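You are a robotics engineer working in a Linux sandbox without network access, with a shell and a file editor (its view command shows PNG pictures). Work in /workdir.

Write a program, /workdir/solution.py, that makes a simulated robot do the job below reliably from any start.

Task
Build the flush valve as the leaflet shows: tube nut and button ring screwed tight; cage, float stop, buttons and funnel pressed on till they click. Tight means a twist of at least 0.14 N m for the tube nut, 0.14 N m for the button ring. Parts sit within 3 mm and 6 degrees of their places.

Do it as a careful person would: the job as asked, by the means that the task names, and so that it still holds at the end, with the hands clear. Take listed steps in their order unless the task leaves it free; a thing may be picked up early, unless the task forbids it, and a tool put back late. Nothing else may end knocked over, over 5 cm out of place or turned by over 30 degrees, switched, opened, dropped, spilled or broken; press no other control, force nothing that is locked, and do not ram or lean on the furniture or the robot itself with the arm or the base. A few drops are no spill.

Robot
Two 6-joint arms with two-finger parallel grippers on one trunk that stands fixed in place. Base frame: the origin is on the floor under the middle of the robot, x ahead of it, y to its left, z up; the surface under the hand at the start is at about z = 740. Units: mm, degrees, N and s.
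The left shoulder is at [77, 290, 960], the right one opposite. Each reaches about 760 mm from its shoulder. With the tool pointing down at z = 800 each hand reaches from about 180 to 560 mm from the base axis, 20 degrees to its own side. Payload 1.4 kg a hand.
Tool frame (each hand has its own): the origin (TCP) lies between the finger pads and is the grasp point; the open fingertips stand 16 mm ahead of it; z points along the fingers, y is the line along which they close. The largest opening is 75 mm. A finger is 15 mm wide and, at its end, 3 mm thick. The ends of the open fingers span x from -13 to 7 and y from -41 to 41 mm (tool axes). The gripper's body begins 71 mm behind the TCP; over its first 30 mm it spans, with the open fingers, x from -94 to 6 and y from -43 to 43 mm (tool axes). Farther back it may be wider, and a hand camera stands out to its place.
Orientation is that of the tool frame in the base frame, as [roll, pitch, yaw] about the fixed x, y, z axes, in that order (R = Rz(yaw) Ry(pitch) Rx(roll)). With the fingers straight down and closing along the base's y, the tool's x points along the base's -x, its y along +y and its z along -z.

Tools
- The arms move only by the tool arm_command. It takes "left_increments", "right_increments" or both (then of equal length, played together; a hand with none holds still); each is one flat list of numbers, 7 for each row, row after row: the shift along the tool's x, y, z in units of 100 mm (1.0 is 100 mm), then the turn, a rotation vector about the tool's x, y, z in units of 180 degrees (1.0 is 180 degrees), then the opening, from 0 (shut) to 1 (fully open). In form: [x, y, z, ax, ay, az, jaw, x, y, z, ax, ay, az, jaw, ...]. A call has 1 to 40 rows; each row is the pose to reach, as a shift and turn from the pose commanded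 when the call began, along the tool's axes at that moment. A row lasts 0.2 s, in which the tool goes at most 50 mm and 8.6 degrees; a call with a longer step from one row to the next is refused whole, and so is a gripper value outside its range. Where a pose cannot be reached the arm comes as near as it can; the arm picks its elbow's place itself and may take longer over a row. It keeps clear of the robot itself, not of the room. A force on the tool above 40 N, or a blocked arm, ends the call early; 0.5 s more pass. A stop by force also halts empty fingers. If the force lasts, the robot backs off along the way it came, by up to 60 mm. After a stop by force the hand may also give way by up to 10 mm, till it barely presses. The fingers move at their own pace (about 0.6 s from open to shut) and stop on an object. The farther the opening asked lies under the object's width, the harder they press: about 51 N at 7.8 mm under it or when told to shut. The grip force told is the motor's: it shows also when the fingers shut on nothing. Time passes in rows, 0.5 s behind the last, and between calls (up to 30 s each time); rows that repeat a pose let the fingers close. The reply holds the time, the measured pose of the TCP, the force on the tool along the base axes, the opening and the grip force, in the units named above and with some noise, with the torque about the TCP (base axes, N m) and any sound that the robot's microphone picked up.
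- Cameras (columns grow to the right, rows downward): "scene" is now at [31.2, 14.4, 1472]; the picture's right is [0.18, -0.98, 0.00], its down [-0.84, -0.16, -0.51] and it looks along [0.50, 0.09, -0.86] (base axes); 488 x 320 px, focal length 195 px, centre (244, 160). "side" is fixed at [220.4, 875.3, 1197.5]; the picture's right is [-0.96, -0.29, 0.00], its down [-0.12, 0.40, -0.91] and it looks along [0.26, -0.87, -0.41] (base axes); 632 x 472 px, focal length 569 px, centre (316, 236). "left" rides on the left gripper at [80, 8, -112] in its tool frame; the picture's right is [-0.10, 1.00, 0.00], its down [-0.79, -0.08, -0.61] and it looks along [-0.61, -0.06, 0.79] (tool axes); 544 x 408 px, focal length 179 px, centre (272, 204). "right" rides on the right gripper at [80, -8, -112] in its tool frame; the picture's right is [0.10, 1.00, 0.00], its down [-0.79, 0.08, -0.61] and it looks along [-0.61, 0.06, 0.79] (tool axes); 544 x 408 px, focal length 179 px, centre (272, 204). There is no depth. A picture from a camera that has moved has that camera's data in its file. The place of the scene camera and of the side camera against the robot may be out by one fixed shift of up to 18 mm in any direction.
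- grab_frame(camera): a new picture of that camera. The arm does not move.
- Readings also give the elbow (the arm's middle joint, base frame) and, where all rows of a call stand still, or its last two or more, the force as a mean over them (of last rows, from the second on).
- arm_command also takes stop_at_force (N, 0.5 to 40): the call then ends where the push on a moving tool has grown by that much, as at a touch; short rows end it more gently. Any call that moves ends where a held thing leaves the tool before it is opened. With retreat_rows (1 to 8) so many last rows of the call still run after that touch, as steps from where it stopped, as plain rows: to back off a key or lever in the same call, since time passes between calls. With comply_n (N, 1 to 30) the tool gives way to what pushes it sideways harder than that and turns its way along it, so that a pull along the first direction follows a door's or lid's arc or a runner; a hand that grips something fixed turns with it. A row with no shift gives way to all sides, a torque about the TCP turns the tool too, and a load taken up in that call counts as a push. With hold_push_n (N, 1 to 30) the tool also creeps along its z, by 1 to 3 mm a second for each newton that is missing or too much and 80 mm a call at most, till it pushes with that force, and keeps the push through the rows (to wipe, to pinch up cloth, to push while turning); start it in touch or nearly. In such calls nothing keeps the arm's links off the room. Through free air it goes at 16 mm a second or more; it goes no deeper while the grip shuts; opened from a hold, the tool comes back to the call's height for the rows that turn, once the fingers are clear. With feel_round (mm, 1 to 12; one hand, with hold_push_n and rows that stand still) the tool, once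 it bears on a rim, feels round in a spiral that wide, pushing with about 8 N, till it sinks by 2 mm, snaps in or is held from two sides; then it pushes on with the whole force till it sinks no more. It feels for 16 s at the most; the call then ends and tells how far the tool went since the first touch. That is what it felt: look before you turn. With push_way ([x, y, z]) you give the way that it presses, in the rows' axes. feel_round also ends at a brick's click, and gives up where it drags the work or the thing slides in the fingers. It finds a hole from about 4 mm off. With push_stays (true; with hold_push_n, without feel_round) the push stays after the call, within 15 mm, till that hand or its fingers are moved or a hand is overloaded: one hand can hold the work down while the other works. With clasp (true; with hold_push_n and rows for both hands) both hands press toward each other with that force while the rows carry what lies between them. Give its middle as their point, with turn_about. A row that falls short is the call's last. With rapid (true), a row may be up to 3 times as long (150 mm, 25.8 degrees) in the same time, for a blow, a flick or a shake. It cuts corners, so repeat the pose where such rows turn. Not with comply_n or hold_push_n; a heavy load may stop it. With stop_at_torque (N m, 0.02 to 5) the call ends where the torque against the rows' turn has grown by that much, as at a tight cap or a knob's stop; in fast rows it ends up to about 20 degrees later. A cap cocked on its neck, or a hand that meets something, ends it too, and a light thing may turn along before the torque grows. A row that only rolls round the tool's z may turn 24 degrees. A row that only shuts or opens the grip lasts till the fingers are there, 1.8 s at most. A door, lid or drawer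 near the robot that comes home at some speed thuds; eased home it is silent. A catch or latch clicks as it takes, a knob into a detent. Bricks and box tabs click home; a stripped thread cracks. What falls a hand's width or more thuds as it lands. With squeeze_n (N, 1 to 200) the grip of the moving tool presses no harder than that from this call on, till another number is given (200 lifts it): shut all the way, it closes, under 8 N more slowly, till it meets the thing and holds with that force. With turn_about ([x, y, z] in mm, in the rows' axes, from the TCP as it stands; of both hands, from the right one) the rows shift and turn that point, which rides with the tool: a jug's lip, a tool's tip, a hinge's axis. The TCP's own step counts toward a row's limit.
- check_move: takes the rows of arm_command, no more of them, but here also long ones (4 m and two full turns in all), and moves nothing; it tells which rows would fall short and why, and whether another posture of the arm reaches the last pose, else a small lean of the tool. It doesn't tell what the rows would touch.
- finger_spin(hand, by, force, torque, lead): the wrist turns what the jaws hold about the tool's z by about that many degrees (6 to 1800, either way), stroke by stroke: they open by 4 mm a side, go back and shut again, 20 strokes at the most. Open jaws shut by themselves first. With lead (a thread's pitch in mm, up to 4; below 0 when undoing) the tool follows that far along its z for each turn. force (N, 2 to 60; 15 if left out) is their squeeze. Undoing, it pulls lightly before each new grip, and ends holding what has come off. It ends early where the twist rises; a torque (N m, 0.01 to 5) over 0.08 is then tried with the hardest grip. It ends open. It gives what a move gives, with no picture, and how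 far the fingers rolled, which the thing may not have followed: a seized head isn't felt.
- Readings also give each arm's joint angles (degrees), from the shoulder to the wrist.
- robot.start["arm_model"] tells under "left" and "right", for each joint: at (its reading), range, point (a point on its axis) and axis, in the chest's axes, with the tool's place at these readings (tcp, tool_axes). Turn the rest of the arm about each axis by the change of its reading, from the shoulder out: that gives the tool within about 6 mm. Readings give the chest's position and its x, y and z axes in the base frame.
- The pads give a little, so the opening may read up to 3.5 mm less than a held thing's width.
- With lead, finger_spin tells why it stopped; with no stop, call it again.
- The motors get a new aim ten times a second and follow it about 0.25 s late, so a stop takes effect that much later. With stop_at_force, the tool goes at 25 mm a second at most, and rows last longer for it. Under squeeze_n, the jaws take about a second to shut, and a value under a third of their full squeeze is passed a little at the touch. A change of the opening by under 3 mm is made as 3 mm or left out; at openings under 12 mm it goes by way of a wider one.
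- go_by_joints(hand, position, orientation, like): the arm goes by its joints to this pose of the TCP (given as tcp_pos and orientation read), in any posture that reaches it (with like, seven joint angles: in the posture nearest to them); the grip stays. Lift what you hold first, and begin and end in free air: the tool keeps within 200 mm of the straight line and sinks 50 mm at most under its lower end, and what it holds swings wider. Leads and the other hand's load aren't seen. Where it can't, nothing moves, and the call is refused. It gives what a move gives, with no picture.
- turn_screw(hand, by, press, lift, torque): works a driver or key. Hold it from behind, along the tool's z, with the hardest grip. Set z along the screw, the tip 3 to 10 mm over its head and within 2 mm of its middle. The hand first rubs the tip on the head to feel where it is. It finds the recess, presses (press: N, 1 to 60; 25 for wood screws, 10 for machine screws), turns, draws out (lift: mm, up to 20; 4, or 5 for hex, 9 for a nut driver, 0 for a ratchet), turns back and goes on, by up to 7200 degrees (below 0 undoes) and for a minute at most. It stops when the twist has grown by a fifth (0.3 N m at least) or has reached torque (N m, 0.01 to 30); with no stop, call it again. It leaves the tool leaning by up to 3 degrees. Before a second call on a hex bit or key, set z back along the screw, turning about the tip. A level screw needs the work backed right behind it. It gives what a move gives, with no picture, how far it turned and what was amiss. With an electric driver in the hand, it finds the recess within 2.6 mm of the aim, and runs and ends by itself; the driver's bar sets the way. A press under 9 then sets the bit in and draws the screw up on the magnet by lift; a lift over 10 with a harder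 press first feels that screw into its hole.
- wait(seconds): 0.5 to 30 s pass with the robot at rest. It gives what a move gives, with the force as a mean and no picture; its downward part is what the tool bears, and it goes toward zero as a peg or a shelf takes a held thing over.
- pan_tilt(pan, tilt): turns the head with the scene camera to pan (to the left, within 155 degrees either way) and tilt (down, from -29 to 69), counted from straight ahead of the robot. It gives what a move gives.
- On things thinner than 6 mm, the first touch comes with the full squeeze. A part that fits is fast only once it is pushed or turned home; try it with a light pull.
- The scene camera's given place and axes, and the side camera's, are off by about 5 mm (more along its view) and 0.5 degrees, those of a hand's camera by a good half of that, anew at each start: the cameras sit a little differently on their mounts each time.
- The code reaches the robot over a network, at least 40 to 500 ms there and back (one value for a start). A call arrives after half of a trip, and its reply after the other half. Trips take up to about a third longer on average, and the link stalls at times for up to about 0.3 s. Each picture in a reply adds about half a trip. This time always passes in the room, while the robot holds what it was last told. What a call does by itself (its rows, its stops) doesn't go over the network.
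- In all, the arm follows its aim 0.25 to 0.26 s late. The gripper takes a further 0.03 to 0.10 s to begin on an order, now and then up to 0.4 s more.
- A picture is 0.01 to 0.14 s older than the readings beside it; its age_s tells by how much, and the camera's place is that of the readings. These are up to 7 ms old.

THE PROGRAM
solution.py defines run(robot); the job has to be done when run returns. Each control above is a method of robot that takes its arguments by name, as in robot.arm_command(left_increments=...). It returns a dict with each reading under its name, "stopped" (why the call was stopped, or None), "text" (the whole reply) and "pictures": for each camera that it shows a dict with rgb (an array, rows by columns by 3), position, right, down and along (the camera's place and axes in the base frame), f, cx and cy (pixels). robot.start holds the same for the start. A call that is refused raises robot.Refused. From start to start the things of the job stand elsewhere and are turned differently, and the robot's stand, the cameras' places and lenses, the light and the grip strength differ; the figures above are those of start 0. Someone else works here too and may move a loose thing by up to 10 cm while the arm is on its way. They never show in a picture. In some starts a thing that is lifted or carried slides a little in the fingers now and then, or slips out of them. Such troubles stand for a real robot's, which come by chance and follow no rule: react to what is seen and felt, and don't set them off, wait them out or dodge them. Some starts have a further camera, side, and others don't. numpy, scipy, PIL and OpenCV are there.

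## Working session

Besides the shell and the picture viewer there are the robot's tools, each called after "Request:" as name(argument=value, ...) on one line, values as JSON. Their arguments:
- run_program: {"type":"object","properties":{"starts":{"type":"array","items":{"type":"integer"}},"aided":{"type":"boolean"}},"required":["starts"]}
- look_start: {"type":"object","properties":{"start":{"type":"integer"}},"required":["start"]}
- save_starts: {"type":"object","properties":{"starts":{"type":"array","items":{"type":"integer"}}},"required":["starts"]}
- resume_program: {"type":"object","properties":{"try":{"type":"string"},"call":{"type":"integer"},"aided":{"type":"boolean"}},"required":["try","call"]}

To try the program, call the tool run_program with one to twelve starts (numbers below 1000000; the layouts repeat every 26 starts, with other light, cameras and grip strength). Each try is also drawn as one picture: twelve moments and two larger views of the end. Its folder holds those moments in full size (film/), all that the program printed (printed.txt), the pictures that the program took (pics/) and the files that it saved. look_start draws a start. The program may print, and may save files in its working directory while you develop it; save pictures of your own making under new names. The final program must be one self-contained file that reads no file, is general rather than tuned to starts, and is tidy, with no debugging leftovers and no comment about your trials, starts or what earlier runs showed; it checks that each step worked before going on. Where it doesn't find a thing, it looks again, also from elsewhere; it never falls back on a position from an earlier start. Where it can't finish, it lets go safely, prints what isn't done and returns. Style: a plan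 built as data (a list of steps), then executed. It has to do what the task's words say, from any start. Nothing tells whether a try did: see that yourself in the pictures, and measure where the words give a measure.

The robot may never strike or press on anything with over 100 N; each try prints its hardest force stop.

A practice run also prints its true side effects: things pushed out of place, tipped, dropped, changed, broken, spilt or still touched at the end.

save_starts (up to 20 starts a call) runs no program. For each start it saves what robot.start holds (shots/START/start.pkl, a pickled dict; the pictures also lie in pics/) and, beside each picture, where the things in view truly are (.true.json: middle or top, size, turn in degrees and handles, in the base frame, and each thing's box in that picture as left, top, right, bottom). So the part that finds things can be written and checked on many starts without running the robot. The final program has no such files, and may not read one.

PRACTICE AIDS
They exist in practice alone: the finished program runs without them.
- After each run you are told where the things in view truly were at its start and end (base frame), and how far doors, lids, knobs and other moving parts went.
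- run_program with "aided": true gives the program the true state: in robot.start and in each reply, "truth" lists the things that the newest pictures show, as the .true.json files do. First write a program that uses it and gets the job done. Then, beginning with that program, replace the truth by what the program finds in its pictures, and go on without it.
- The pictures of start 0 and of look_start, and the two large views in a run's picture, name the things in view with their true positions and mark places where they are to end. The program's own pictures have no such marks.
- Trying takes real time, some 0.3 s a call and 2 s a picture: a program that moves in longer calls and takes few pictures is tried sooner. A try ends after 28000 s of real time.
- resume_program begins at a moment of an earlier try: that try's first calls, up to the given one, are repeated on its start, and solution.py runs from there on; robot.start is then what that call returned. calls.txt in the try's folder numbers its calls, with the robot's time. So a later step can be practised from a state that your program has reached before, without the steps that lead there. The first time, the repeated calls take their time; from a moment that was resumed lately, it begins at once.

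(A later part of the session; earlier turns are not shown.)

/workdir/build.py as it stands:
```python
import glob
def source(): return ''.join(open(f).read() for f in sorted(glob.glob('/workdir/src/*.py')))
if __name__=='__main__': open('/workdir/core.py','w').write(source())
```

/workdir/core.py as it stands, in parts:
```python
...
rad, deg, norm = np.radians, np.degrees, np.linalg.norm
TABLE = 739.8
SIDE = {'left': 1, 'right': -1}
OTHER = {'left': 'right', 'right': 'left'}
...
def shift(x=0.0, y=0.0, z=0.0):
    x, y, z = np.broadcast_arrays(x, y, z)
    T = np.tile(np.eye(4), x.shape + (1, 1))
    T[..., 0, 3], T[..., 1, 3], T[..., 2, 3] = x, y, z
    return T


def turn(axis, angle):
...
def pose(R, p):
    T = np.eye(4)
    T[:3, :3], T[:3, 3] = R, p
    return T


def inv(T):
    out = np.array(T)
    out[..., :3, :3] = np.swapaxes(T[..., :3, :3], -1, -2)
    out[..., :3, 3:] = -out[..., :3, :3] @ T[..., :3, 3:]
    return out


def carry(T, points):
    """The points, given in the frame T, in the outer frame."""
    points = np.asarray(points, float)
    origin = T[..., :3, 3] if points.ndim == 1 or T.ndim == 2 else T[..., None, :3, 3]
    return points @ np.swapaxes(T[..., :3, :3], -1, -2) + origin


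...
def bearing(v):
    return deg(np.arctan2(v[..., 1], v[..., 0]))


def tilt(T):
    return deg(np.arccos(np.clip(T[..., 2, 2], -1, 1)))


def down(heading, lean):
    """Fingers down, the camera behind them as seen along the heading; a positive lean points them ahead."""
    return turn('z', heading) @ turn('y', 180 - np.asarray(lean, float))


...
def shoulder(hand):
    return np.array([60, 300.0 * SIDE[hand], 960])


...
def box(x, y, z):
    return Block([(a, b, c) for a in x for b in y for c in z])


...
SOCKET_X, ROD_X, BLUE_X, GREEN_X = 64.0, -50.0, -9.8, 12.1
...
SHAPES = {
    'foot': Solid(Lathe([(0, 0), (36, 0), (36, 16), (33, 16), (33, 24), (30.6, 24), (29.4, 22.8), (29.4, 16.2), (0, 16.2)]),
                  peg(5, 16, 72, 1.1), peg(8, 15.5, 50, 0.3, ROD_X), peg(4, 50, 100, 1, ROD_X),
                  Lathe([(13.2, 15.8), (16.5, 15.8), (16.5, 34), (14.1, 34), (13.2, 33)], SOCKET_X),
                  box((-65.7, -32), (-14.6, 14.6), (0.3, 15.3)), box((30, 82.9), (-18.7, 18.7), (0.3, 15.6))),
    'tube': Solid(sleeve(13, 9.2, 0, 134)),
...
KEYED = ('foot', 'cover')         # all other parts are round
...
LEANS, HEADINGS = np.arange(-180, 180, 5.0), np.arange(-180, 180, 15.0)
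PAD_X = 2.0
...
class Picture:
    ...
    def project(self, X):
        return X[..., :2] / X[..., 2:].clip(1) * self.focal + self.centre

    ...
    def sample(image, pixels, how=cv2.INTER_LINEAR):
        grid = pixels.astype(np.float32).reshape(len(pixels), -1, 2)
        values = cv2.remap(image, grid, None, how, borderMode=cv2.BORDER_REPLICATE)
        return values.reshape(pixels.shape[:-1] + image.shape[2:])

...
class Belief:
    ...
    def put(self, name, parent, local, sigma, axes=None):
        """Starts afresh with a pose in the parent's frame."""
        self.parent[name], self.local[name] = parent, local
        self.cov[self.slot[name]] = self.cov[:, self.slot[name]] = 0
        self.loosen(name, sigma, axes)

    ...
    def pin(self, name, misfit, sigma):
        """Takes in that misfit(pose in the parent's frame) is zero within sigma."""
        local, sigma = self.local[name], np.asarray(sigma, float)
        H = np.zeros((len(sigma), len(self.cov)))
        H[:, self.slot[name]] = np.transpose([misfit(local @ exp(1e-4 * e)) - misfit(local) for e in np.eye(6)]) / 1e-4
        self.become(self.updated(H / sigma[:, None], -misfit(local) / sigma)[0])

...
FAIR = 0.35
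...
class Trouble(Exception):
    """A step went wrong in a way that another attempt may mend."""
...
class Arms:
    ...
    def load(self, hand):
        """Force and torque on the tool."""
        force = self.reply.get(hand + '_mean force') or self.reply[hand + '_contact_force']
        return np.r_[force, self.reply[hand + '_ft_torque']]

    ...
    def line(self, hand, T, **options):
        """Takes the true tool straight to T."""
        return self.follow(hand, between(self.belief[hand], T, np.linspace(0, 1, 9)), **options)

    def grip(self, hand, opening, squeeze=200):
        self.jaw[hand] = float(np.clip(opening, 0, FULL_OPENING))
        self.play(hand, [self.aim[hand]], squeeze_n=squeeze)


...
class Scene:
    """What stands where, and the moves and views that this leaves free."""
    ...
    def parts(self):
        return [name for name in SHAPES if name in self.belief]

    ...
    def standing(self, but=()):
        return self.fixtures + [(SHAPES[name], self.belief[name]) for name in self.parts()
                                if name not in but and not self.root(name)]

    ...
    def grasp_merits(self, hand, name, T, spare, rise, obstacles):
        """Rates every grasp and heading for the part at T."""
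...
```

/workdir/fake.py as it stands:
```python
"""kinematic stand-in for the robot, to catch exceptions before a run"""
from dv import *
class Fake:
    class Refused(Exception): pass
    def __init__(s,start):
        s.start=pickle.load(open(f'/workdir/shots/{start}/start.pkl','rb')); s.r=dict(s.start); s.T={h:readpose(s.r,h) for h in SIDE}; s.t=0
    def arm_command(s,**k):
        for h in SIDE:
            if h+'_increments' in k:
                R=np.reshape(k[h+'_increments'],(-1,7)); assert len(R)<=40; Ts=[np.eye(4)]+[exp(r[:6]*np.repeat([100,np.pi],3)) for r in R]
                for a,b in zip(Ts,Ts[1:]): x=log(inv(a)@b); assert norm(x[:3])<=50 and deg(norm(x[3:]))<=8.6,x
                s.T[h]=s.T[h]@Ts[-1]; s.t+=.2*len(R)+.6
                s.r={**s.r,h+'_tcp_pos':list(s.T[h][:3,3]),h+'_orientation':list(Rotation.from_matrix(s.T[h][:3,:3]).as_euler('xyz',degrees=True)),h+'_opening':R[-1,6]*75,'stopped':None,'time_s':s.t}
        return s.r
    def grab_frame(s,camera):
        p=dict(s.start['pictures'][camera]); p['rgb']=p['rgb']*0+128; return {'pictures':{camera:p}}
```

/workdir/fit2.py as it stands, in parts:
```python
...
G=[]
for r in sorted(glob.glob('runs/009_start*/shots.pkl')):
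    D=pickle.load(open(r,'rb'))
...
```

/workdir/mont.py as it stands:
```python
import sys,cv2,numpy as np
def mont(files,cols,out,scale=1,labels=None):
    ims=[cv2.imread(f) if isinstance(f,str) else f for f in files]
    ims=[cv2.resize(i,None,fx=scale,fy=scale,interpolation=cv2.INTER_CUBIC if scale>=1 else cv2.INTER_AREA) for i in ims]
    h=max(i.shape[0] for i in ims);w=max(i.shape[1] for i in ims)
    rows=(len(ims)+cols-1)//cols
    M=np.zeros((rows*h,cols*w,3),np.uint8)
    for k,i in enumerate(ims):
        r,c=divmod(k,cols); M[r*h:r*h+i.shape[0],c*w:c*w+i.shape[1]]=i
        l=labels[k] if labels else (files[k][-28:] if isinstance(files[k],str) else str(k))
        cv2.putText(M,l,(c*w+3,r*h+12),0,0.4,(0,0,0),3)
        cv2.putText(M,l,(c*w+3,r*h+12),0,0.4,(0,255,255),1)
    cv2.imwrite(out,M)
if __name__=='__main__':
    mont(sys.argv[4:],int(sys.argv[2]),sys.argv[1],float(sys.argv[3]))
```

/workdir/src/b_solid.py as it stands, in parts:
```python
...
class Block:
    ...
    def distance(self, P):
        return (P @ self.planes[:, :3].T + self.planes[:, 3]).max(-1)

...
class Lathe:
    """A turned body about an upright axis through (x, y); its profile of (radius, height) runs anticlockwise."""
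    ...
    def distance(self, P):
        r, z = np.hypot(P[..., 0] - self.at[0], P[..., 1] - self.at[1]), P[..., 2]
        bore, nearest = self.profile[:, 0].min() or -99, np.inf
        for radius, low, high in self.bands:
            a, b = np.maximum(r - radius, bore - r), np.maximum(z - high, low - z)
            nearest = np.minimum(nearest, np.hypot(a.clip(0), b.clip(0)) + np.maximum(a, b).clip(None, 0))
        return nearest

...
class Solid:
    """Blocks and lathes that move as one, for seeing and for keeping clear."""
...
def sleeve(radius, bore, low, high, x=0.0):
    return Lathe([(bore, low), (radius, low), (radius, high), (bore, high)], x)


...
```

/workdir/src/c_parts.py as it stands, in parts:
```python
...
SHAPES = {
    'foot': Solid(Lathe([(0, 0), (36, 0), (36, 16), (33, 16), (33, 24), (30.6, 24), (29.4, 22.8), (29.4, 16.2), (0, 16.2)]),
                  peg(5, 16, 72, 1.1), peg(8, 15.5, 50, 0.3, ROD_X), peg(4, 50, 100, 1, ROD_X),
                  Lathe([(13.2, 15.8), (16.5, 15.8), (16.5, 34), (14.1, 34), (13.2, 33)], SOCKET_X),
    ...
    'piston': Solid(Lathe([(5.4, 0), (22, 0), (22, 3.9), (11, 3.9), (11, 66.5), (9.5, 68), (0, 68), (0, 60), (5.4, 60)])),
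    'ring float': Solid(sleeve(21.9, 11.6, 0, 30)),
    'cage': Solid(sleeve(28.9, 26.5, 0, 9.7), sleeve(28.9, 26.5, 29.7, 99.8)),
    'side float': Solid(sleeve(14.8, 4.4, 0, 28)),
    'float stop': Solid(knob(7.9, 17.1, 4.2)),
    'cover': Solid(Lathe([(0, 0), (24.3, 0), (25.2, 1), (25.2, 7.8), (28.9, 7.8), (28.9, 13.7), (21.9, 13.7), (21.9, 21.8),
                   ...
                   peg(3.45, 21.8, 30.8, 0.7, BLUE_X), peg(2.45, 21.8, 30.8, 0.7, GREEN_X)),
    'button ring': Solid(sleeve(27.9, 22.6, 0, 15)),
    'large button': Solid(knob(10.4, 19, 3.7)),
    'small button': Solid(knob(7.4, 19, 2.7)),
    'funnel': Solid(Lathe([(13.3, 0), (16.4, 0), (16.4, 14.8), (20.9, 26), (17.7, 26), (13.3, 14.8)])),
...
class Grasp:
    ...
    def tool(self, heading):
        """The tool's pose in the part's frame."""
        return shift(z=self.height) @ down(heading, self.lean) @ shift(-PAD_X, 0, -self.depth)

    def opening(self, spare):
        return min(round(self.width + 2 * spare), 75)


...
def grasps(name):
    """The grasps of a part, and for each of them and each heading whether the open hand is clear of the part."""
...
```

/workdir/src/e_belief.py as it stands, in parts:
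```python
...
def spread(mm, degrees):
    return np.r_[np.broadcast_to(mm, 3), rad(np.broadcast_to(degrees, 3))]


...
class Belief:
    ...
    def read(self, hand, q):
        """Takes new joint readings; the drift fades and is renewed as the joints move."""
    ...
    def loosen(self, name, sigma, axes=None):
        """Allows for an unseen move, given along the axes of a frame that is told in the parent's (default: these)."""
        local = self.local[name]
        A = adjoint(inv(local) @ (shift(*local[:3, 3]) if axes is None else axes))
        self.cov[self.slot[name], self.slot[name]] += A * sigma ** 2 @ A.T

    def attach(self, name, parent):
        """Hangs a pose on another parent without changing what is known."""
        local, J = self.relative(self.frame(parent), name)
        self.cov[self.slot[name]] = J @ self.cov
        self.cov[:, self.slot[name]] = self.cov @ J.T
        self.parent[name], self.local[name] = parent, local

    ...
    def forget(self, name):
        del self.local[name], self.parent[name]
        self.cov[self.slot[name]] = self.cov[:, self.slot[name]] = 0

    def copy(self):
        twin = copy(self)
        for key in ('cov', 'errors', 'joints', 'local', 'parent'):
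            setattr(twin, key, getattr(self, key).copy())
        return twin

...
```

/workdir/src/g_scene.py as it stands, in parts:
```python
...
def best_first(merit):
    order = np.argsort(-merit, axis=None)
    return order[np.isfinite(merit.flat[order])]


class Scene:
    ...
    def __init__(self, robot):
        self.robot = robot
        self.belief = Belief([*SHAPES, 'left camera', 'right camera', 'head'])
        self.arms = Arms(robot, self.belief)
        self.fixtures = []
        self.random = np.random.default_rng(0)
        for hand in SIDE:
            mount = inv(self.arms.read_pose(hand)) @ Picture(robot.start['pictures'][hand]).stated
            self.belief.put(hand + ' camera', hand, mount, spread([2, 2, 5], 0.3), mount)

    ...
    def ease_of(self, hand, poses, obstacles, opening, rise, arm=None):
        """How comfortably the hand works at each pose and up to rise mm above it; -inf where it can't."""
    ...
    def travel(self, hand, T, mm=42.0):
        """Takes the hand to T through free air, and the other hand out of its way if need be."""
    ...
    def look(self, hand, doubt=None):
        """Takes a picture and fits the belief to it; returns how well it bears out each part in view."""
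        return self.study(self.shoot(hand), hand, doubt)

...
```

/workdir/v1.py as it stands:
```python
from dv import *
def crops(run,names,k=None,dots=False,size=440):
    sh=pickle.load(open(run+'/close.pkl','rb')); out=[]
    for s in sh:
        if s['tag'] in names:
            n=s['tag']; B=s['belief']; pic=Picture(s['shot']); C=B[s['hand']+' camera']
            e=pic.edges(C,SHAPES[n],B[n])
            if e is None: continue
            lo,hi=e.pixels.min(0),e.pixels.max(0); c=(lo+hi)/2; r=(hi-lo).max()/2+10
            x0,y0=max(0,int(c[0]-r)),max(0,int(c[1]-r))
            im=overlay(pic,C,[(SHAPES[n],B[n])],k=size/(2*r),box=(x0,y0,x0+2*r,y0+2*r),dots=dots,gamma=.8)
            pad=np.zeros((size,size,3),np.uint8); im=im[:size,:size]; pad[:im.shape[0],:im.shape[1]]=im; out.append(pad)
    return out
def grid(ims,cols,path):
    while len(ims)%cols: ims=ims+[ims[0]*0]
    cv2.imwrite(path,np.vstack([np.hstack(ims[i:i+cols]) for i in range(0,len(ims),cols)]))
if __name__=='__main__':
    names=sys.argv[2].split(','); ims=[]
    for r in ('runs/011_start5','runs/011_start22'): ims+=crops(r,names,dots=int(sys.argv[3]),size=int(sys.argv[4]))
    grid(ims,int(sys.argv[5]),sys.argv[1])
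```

```bash
cd /workdir && python3 - <<'E'
s=open('src/c_parts.py').read()
s=s.replace("""Solid(Lathe([(0, 0), (36, 0), (36, 16), (33, 16), (33, 24), (30.6, 24), (29.4, 22.8), (29.4, 16.2), (0, 16.2)]),
""","""Solid(sleeve(36, 0, 0, 16), Lathe([(29.4, 16), (33, 16), (33, 24), (30.6, 24), (29.4, 22.8)]),
""")
open('src/c_parts.py','w').write(s)
E
cat > t5.py <<'E'
from dv import *
from fake import Fake
S=Scene(Fake(5)); B=S.belief
SEAT={'tube':(64,16,34),'nut':(64,24,150),'seal':(0,16,72),'piston':(0,30,72),'ring float':(0,34,98),'cage':(0,16,98),'side float':(-50,50,100),'float stop':(-50,90,100),'cover':(0,108,142),'button ring':(0,122,139),'small button':(12,130,139),'large button':(-10,130,139),'funnel':(64,140,150)}
print(' '*16,' '.join('%9s'%n[-9:] for n in SEAT))
for x,y,yaw in eval(sys.argv[1]):
    for n in S.parts(): B.forget(n)
    F=shift(x,y,TABLE)@turn('z',yaw); B.put('foot',None,F,spread(1,1)); out='%4d %4d %4d  '%(x,y,yaw); ex=''
    for n,(sx,z,en) in SEAT.items():
        T=F@shift(sx,0,z); ev,_=grasps(n); L=np.array([g.lean for g in ev]); v=[]
        for h in SIDE:
            m=S.grasp_merits(h,n,T,4,en-z+12,S.standing())
            m=m[(L>=-30)&(L<=45)] if n!='small button' else m[(L>=60)&(L<=70)|(L>=-50)&(L<=-40)]
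            v.append('%4.1f'%m.max() if np.isfinite(m.max()) else '   -')
        out+=' '+' '.join(v)
        if n in('nut','button ring'):
            ok=np.isfinite(S.grasp_merits('right',n,T,4,3,S.standing())); best=(0,0)
            for l,row in zip(L,ok):
                r=max(len(w) for w in ''.join('x' if a else ' ' for a in np.r_[row,row]).split(' '))
                if abs(l)<=35: best=max(best,(15*(r-1),-abs(l)))
            ex+=' %s'%(best,)
        B.put(n,None,T,spread(1,1))
    print(out,ex)
E
python3 t5.py "[(x,y,a) for x,y in ((300,-60),(350,-100),(420,-160)) for a in (-90,-45,0,30,60,90,135,180)]" | sed 's/np.float64//g'
```

```text
                      tube       nut      seal    piston ing float      cage ide float loat stop     cover tton ring ll button ge button    funnel
 300  -60  -90   -1.3 -1.1    - -2.2 -3.1 -2.0 -1.3 -1.1 -4.2 -2.2 -1.4 -1.2 -1.5 -1.2 -1.3 -1.1 -1.3 -1.2 -1.4 -1.3 -3.4 -4.2 -2.6 -1.7 -1.4 -1.2  (120, (-25.0)) (240, (-0.0))
 300  -60  -45   -1.4 -1.1 -2.5 -2.2 -1.9 -2.2 -1.4 -1.1 -2.1 -2.2 -1.4 -1.2 -2.7 -1.4 -1.3 -1.1 -1.3 -1.2 -1.4 -1.3 -3.4 -3.6 -2.7 -1.7 -1.4 -1.2  (165, (-25.0)) (240, (-0.0))
 300  -60    0   -1.3 -1.2 -2.3 -2.3    - -2.0 -1.4 -1.2 -2.7 -3.1 -1.4 -1.3    -    - -1.3 -1.3 -1.3 -1.2 -1.4 -1.3 -4.3 -4.9 -2.4 -2.1 -1.4 -1.2  (60, (-25.0)) (240, (-0.0))
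 300  -60   30   -1.3 -1.2 -2.3 -2.3    - -1.9 -1.3 -1.2 -2.3 -2.1 -1.4 -1.4 -2.7    - -1.3 -1.3 -1.3 -1.2 -1.4 -1.3 -5.1 -4.4 -2.1 -2.2 -1.3 -1.3  (60, (-25.0)) (240, (-0.0))
 300  -60   60   -1.2 -1.2 -2.3 -2.6    - -1.9 -1.2 -1.2 -2.2 -2.3 -1.3 -1.4 -1.6 -2.2 -1.3 -1.3 -1.3 -1.2 -1.4 -1.3 -4.3 -3.6 -1.7 -2.2 -1.3 -1.3  (60, (-25.0)) (240, (-0.0))
 300  -60   90   -1.2 -1.2 -2.3 -3.8 -3.1 -2.0 -1.2 -1.2 -2.2 -3.1 -1.3 -1.3 -2.0 -1.3 -1.3 -1.1 -1.3 -1.2 -1.4 -1.3 -4.2 -3.4 -1.7 -2.1 -1.2 -1.2  (30, (-25.0)) (240, (-0.0))
 300  -60  135   -1.2 -1.1 -2.3    - -1.9 -2.2 -1.2 -1.1 -2.1 -2.2 -1.3 -1.2 -2.4 -1.1 -1.3 -1.1 -1.3 -1.2 -1.4 -1.3 -4.7 -3.5 -1.7 -1.7 -1.2 -1.2  (90, (-25.0)) (240, (-0.0))
 300  -60  180   -1.2 -1.1 -3.7 -2.8    - -2.0 -1.2 -1.1 -2.2 -2.2 -1.3 -1.2 -1.7 -1.2 -1.3 -1.1 -1.3 -1.2 -1.4 -1.3    - -5.0 -1.7 -1.7 -1.3 -1.2  (30, (-25.0)) (240, (-0.0))
 350 -100  -90   -1.6 -1.1    - -2.3    - -2.1 -1.7 -1.1 -4.2 -2.2 -1.5 -1.2 -1.5 -1.2 -1.3 -1.1 -1.7 -1.2 -1.6 -1.3 -3.4 -4.2 -2.7 -1.7 -1.7 -1.2  (135, (-25.0)) (225, (-0.0))
 350 -100  -45   -1.7 -1.2    - -2.3 -2.0 -2.3 -1.6 -1.2 -2.4 -2.2 -1.4 -1.3 -2.3 -1.1 -1.3 -1.1 -1.7 -1.2 -1.6 -1.3 -3.4 -3.4 -2.7 -1.8 -1.8 -1.2  (75, (-25.0)) (225, (-0.0))
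 350 -100    0   -1.5 -1.2 -3.4 -2.3    - -2.0 -1.7 -1.2 -3.0 -2.6 -1.6 -1.3 -1.3 -1.5 -1.3 -1.3 -1.7 -1.2 -1.6 -1.3 -3.4 -3.4 -2.7 -2.2 -1.6 -1.3  (60, (-25.0)) (225, (-0.0))
 350 -100   30   -1.4 -1.2 -2.6 -2.3    - -1.9 -1.6 -1.3 -3.0 -2.1 -1.8 -1.4 -1.4 -3.0 -1.4 -1.3 -1.7 -1.2 -1.6 -1.3 -3.7 -3.6 -3.7 -2.3 -1.5 -1.3  (60, (-25.0)) (225, (-0.0))
 350 -100   60   -1.3 -1.2 -2.4 -2.5    - -1.9 -1.4 -1.2 -2.5 -2.8 -1.6 -1.4 -2.4 -1.7 -1.7 -1.3 -1.7 -1.2 -1.6 -1.3 -4.3 -3.5 -1.9 -2.2 -1.4 -1.3  (60, (-25.0)) (225, (-0.0))
 350 -100   90   -1.3 -1.2 -2.3 -3.6    - -2.1 -1.3 -1.2 -2.4 -2.7 -1.4 -1.3    - -1.2 -1.9 -1.1 -1.7 -1.2 -1.6 -1.3 -4.2 -3.4 -1.7 -2.1 -1.3 -1.3  (45, (-25.0)) (225, (-0.0))
 350 -100  135   -1.2 -1.1 -2.4 -4.0 -2.0 -2.3 -1.3 -1.1 -2.4 -2.2 -1.4 -1.2    - -1.1 -2.0 -1.1 -1.8 -1.2 -1.6 -1.3 -4.2 -3.7 -1.7 -1.6 -1.3 -1.2  (105, (-25.0)) (225, (-0.0))
 350 -100  180   -1.3 -1.1 -3.5 -2.3    - -2.0 -1.3 -1.1 -2.5 -2.2 -1.5 -1.2    - -1.2 -1.8 -1.1 -1.7 -1.2 -1.6 -1.3    - -4.9 -1.8 -1.7 -1.4 -1.2  (45, (-25.0)) (225, (-0.0))
 420 -160  -90   -2.5 -1.2    - -2.3    - -3.1 -1.9 -1.2 -4.4 -2.2 -2.1 -1.3 -2.1 -1.2 -1.6 -1.2    - -1.2 -2.2 -1.3 -3.4 -4.3 -2.8 -1.7 -2.7 -1.2  (90, (-25.0)) (225, (-0.0))
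 420 -160  -45   -2.8 -1.2    - -2.3    - -3.0 -1.9 -1.2 -4.2 -2.3 -2.1 -1.4 -2.3 -1.1 -1.5 -1.1    - -1.2 -2.2 -1.3 -3.4 -3.5 -2.7 -2.0    - -1.3  (60, (-25.0)) (225, (-0.0))
 420 -160    0   -2.4 -1.3    - -2.3    - -2.0 -1.9 -1.2    - -2.1 -2.1 -1.4 -2.3 -2.1 -1.7 -1.3    - -1.2 -2.2 -1.3 -3.4 -3.4 -3.1 -2.5 -2.5 -1.3  (45, (-25.0)) (225, (-0.0))
 420 -160   30   -2.0 -1.3    - -2.4    - -1.9 -2.0 -1.3    - -2.1 -2.4 -1.4 -4.0 -2.3 -2.1 -1.3    - -1.2 -2.3 -1.3 -5.8 -3.5    - -2.6 -2.1 -1.3  (45, (-25.0)) (225, (-0.0))
 420 -160   60   -1.7 -1.2 -3.4 -2.3    - -2.2 -2.1 -1.2    - -4.2 -4.4 -1.4    - -1.3 -2.6 -1.3    - -1.2 -2.4 -1.3 -4.7 -3.4 -5.1 -2.3 -1.9 -1.3  (60, (-25.0)) (225, (-0.0))
 420 -160   90   -1.5 -1.2 -2.7 -2.3    - -3.1 -2.7 -1.2    - -2.3 -4.5 -1.4    - -1.1    - -1.1    - -1.2 -2.2 -1.3 -4.2 -3.4 -2.6 -2.0 -1.7 -1.3  (60, (-25.0)) (225, (-0.0))
 420 -160  135   -1.4 -1.2 -2.5 -2.3    - -3.0 -4.0 -1.2    - -2.2 -3.0 -1.3    - -1.2    - -1.2    - -1.2 -2.2 -1.3 -4.2 -4.3 -2.2 -1.7 -1.5 -1.2  (90, (-25.0)) (225, (-0.0))
 420 -160  180   -1.6 -1.1 -3.5 -2.3    - -2.0 -2.5 -1.2    - -2.1    - -1.3    - -1.5 -3.7 -1.2    - -1.2 -2.3 -1.3 -4.2 -4.3 -3.7 -1.7 -1.7 -1.2  (75, (-25.0)) (225, (-0.0))
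```

```bash
cd /workdir && cat > src/i_skills.py <<'E'


# ---------------------------------------------------------------- handling parts

@lru_cache(maxsize=None)
def rests(name):
    """The poses in which a part can rest on the table with its middle over the origin; upright comes first."""
    solid, found = SHAPES[name], [np.eye(4)]
    if name not in KEYED:
        r, z = np.vstack([piece.profile for piece in solid.pieces]).T
        hull = ConvexHull(np.c_[np.r_[r, -r], np.r_[z, z]])
        for (a, b), (nr, nz, _) in zip(hull.points[hull.simplices], hull.equations):
            if nr > -0.01 and nz > -0.99 and norm(b - a) > 12:
                found.append(turn('y', 180 - deg(np.arctan2(nr, nz))))
    middle = [0, 0, solid.middle[2]]
    return [shift(*-carry(R, middle)[:2], TABLE - carry(R, solid.extremes)[:, 2].min()) @ R for R in found]


def pairing(name, pick, place):
    """The best grasp for both ends of a move: its merit, its index and the index of its heading at the pick."""
    total = pick + (place if name in KEYED else place.max(1, keepdims=True))
    return total.max(), *np.unravel_index(total.argmax(), total.shape)


class Handler(Scene):
    """Picks parts up and puts them down."""

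    def settle(self, name):
        """Takes in that a part rests on the table."""
        belief = self.belief
        belief.attach(name, None)
        rest = min(rests(name), key=lambda R: abs(tilt(R) - tilt(belief[name])))
        if 1 < tilt(rest) < 179:
            belief.pin(name, lambda T: T[2, 2:] - rest[2, 2:], [0.002, 0.1])
        else:
            belief.pin(name, lambda T: T[2, [0, 1, 3]] - rest[2, [0, 1, 3]], [0.001, 0.001, 0.1])

    def level(self, name):
        """A part's pose; that of a round part that lies is rolled so that its y is level."""
        T = self.belief[name]
        return T @ turn('z', 180 + bearing(T[2, :2])) if name not in KEYED and 20 < tilt(T) < 160 else T

    def merits(self, name, T, spare=6, rise=40):
        obstacles = self.standing([name])
        return {hand: self.grasp_merits(hand, name, T, spare, rise, obstacles) for hand in SIDE}

    def stages(self, name):
        """Free poses on the table from which a part could be taken anew, likeliest first."""
        spots = self.free_spots(name)
        upright, *others = rests(name)
        turned = [upright] if name in KEYED else [R for R in others if 45 < tilt(R) < 135]
        yield [shift(x, y) @ upright for x, y in spots]
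        yield [shift(x, y) @ turn('z', yaw) @ R for x, y in spots[:2] for R in turned for yaw in range(0, 360, 45)]

    def next_move(self, name, goal):
        """The first move on the best way to a goal that is given by its merits, by way of the table if need be.

        Returns the hand, the grasp, its heading, and the pose on the table (None if the goal is within one move).
        """
        start = self.merits(name, self.level(name))
        nodes, batches = [(None, goal, 0.0)], self.stages(name)
        for batch in (None, *batches):
            if batch:
                fresh = [(T, self.merits(name, T)) for T in batch]
                known = fresh + [node[:2] for node in nodes[1:]]
                for _ in range(2):
                    nodes = nodes[:1] + [(T, m, max(worth + pairing(name, m[h], n[h])[0] - 3
                                                    for _, n, worth in nodes for h in SIDE)) for T, m in known]
            options = [(worth + pairing(name, start[h], m[h])[0], h, T, m) for T, m, worth in nodes for h in SIDE]
            total, hand, T, merits = max(options, key=lambda option: option[0])
            if total > (-14 if batch else -8):
                break
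        if not np.isfinite(total):
            raise Trouble('no grasp brings the %s nearer to its place' % name)
        _, k, heading = pairing(name, start[hand], merits[hand])
        return hand, grasps(name)[0][k], HEADINGS[heading], T

    def miss(self, hand, T):
        return (self.belief[hand] - T)[:3, 3]

    def close_on(self, hand, name, grasp, target, squeeze):
        """Brings the open hand down round a part and shuts it; target() is the tool's pose as now believed."""
        arms = self.arms
        for attempt in range(3):
            arms.line(hand, target(), mm=16)
            self.look(hand, (name, spread([3, 3, 0.2], 0.2)))
            if (abs(self.miss(hand, target())) < [1.3, 1.3, 1.5]).all():
                break
        if norm(self.miss(hand, target())) > 4:
            raise Trouble('the %s hand does not get round the %s' % (hand, name))
        arms.grip(hand, 0, squeeze)
        if not -6 < arms.opening(hand) - grasp.width < 2:
            raise Trouble('the fingers missed the %s' % name)

    def take(self, hand, name, grasp):
        """Takes in that the fingers have centred the part and now carry it."""
        belief = self.belief
        belief.attach(name, hand)
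        belief.loosen(name, spread([0.4, 2, 0.3], [2, 0.6, 0.6 if name in KEYED else 2]), shift(PAD_X, 0, grasp.depth))
        belief.pin(name, lambda T: np.r_[carry(T, [0, 0, grasp.height])[1], T[1, 2]], [0.2, 0.01])

    def pick(self, hand, name, grasp, heading):
        arms, belief = self.arms, self.belief
        before = self.level(name) @ grasp.tool(heading)

        def target():
            if name in KEYED or 20 < tilt(belief[name]) < 160:
                return self.level(name) @ grasp.tool(heading)
            return pose(before[:3, :3], carry(belief[name], [0, 0, grasp.height]) - before[:3, :3] @ [PAD_X, 0, grasp.depth])

        above = carry(belief[name], SHAPES[name].extremes)[:, 2].max() - before[2, 3] + 16
        arms.jaw[hand] = grasp.opening(6)
        self.travel(hand, shift(z=min(above + 14, 60)) @ before)
        rating = self.look(hand, (name, spread([5, 5, 0.1], [0.1, 0.1, 5])))
        if name not in rating or rating[name][1] < FAIR:
            raise Trouble('the %s is not where it was' % name)
        if norm(self.miss(hand, target())[:2]) > 2.5:
            arms.line(hand, shift(z=above + 4) @ target())
        self.close_on(hand, name, grasp, target, SQUEEZE.get(name, 35))
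        self.take(hand, name, grasp)
        arms.line(hand, shift(z=30) @ belief[hand], mm=20)
        self.check_held(hand, name, grasp)

    def check_held(self, hand, name, grasp, viewer=None):
        """Looks at the part in the fingers, allowing for its having slid."""
        if self.arms.opening(hand) < grasp.width - 7:
            raise Trouble('the %s has slipped out of the fingers' % name)
        return self.look(viewer or hand, (name, spread([4, 0.2, 4], [0.5, 6, 1]), shift(PAD_X, 0, grasp.depth)))

    def tool_for(self, hand, name, T):
        """The tool's pose that puts the held part at T."""
        return T @ inv(self.belief.local[name])

    def best_turn(self, hand, name, grasp, T, rise):
        """The turn of the held part about its axis at T that suits the arm best."""
        turns = np.zeros(1) if name in KEYED else np.arange(0, 360, 5.0)
        poses = self.tool_for(hand, name, T @ turn('z', turns))
        merit = self.ease_of(hand, poses, self.standing(), grasp.opening(4), rise)
        merit[abs(poses[:, 2, 1]) > 0.2] = -np.inf
        merit -= 5 * abs(poses[:, 2, 1])
        if not np.isfinite(merit.max()):
            raise Trouble('the %s cannot be put there as it is held' % name)
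        return turns[merit.argmax()]

    def let_go(self, hand, grasp, rise=35):
        self.arms.line(hand, self.belief[hand], hold=0)
        self.arms.grip(hand, grasp.opening(4))
        self.arms.line(hand, shift(z=rise) @ self.belief[hand], mm=20)

    def put_down(self, hand, name, grasp, T):
        arms, belief = self.arms, self.belief
        T = T @ turn('z', self.best_turn(hand, name, grasp, T, 40))
        self.travel(hand, self.tool_for(hand, name, shift(z=25) @ T))
        belief.loosen(name, spread([0.5, 0.1, 0.5], [0.1, 1, 0.1]), shift(PAD_X, 0, grasp.depth))
        self.check_held(hand, name, grasp)
        arms.line(hand, self.tool_for(hand, name, shift(z=6) @ T), mm=16)
        arms.line(hand, self.tool_for(hand, name, shift(z=-2.5) @ T), mm=4)
        belief.attach(name, None)
        belief.loosen(name, spread([1, 1, 2], 2))
        self.settle(name)
        self.let_go(hand, grasp)
        self.look(hand, (name, spread([5, 5, 0.1], [0.1, 0.1, 8])))

    def fetch(self, name, goal):
        """Leaves the part in a hand that can take it to the goal; returns that hand and its grasp."""
        for _ in range(4):
            hand, grasp, heading, stage = self.next_move(name, goal())
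            self.pick(hand, name, grasp, heading)
            if stage is None:
                return hand, grasp
            self.put_down(hand, name, grasp, stage)
        raise Trouble('the %s does not get into a good grasp' % name)

    def move(self, name, T):
        hand, grasp = self.fetch(name, lambda: self.merits(name, T))
        self.put_down(hand, name, grasp, T)

    # ------------------------------------------------------------ room on the table

    def gaps(self, points, but=()):
        """How far each point (x, y) is from the parts and the leaflet, more so from tall ones."""
        P = np.c_[points, np.full(len(points), TABLE + 8)]
        gaps = [solid.distance(carry(inv(T), P)) - 30 * (carry(T, solid.extremes)[:, 2].max() > TABLE + 40)
                for solid, T in self.standing(but)]
        return np.min(gaps, axis=0)

    def free_spots(self, name, count=3):
        """Spots on the table with room round them, as near as may be to where both hands work well."""
        spots = np.mgrid[200:620:20, -440:441:20].reshape(2, -1).T.astype(float)
        radius = SHAPES[name].radius
        gap = np.minimum(self.gaps(spots, [name]), self.inside_table(spots) + 15) - radius
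        if self.site is not None and name != 'foot':
            gap = np.minimum(gap, WORK_ROOM.distance(carry(inv(self.site), np.c_[spots, spots[:, 0] * 0 + TABLE])) - radius)
        reach = np.array([norm(spots - shoulder(hand)[:2], axis=1) for hand in SIDE])
        merit = np.minimum(gap, 55) - 0.4 * (reach.max(0) - 430).clip(0) - (280 - reach.min(0)).clip(0)
        merit[gap < 25] = -np.inf
        chosen = []
        for k in best_first(merit):
            if len(chosen) < count and all(norm(spots[k] - spot) > 70 for spot in chosen):
                chosen.append(spots[k])
        return chosen

    def inside_table(self, points):
        """How far inside the table's edges each point (x, y) is."""
        return (TABLE_HALF - abs((points - self.table[:2, 3]) @ self.table[:2, :2])).min(-1)

    def crowding(self, site):
        """The parts that lie where the valve would stand at that site."""
        return [name for name in self.parts() if name != 'foot' and not self.belief.parent[name]
                and WORK_ROOM.distance(carry(inv(site) @ self.belief[name], SHAPES[name].extremes)).min() < 0]

    def choose_site(self):
        """Where the foot shall stand: across the robot, with the socket well within reach of one hand."""
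        options = []
        for hand, side in SIDE.items():
            for x, y in np.mgrid[280:501:15, 30:241:15].reshape(2, -1).T:
                site = shift(x, y * side, TABLE) @ turn('z', 90 * side)
                near = norm(carry(site, [SOCKET_X, 0, 0])[:2] - shoulder(hand)[:2])
                far = norm(site[:2, 3] - shoulder(OTHER[hand])[:2])
                if 290 < near < 385 and self.inside_table(carry(site, SHAPES['foot'].corners)[:, :2]).min() > 25:
                    cost = abs(near - 330) / 25 + max(far - 450, 0) / 50 + len(self.crowding(site))
                    options.append((cost, hand, site))
        if not options:
            raise Trouble('there is no room on the table')
        return min(options, key=lambda option: option[0])[1:]


SQUEEZE = {'seal': 7}
TABLE_HALF = np.array([360, 700.0])
WORK_ROOM = Solid(box((-100, 135), (-70, 70), (-10, 300)), box((-120, 180), (-115, 115), (33, 300)))
E
python3 - <<'E'
s=open('/workdir/src/g_scene.py').read()
s=s.replace("        self.fixtures = []\n","        self.fixtures, self.table, self.site = [], None, None\n")
open('/workdir/src/g_scene.py','w').write(s)
E
python3 - <<'E'
from dv import *
for n in SHAPES: print(n,[(round(float(tilt(R))),R[:3,3].round(1)) for R in rests(n)])
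from v1 import grid
ims=[]
for r in sorted(glob.glob('runs/009_start*/shots.pkl')):
    x=pickle.load(open(r,'rb'))[0]; pic=Picture(x); X,Y=np.meshgrid(np.arange(1200,0,-4),np.arange(1100,-1100,-4),indexing='ij')
    px=pic.project(carry(inv(pic.stated),np.dstack([X,Y,X*0+TABLE]).reshape(-1,3))).reshape(X.shape+(2,))
    im=pic.sample(pic.rgb,px)[...,::-1].astype(np.uint8).copy(); im[::25,::5]=255; im[::5,::25]=255; cv2.putText(im,r[14:16],(5,20),0,.7,(0,0,255),2); ims.append(im)
grid(ims,3,'v/a.png')
E
```

```text
foot [(0, array([  0. ,   0. , 739.8]))]
tube [(0, array([  0. ,   0. , 739.8])), (90, array([-67. ,   0. , 752.7])), (180, array([ -0. ,   0. , 873.8]))]
nut [(0, array([  0. ,   0. , 739.8])), (90, array([ -7.5,   0. , 760.7])), (180, array([ -0. ,   0. , 754.8]))]
seal [(0, array([  0. ,   0. , 739.8])), (180, array([ -0. ,   0. , 753.6])), (145, array([ -3.9,   0. , 756.5]))]
piston [(0, array([  0. ,   0. , 739.8])), (180, array([ -0. ,   0. , 807.8])), (100, array([-33.5,   0. , 762.1]))]
ring float [(0, array([  0. ,   0. , 739.8])), (90, array([-15. ,   0. , 761.7])), (180, array([ -0. ,   0. , 769.8]))]
cage [(0, array([  0. ,   0. , 739.8])), (90, array([-49.9,   0. , 768.7])), (180, array([ -0. ,   0. , 839.6]))]
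side float [(0, array([  0. ,   0. , 739.8])), (90, array([-14. ,   0. , 754.5])), (180, array([ -0. ,   0. , 767.8]))]
float stop [(0, array([  0. ,   0. , 739.8])), (90, array([ -8.6,   0. , 747.6])), (180, array([ -0. ,   0. , 756.9]))]
cover [(0, array([  0. ,   0. , 739.8]))]
button ring [(0, array([  0. ,   0. , 739.8])), (90, array([ -7.5,   0. , 767.7])), (180, array([ -0. ,   0. , 754.8]))]
large button [(0, array([  0. ,   0. , 739.8])), (180, array([ -0. ,   0. , 758.8])), (90, array([ -9.5,   0. , 750.1]))]
small button [(0, array([  0. ,   0. , 739.8])), (90, array([ -9.5,   0. , 747.1]))]
funnel [(0, array([  0. ,   0. , 739.8])), (180, array([ -0. ,   0. , 765.8])), (80, array([-12.8,   0. , 755.9]))]
```

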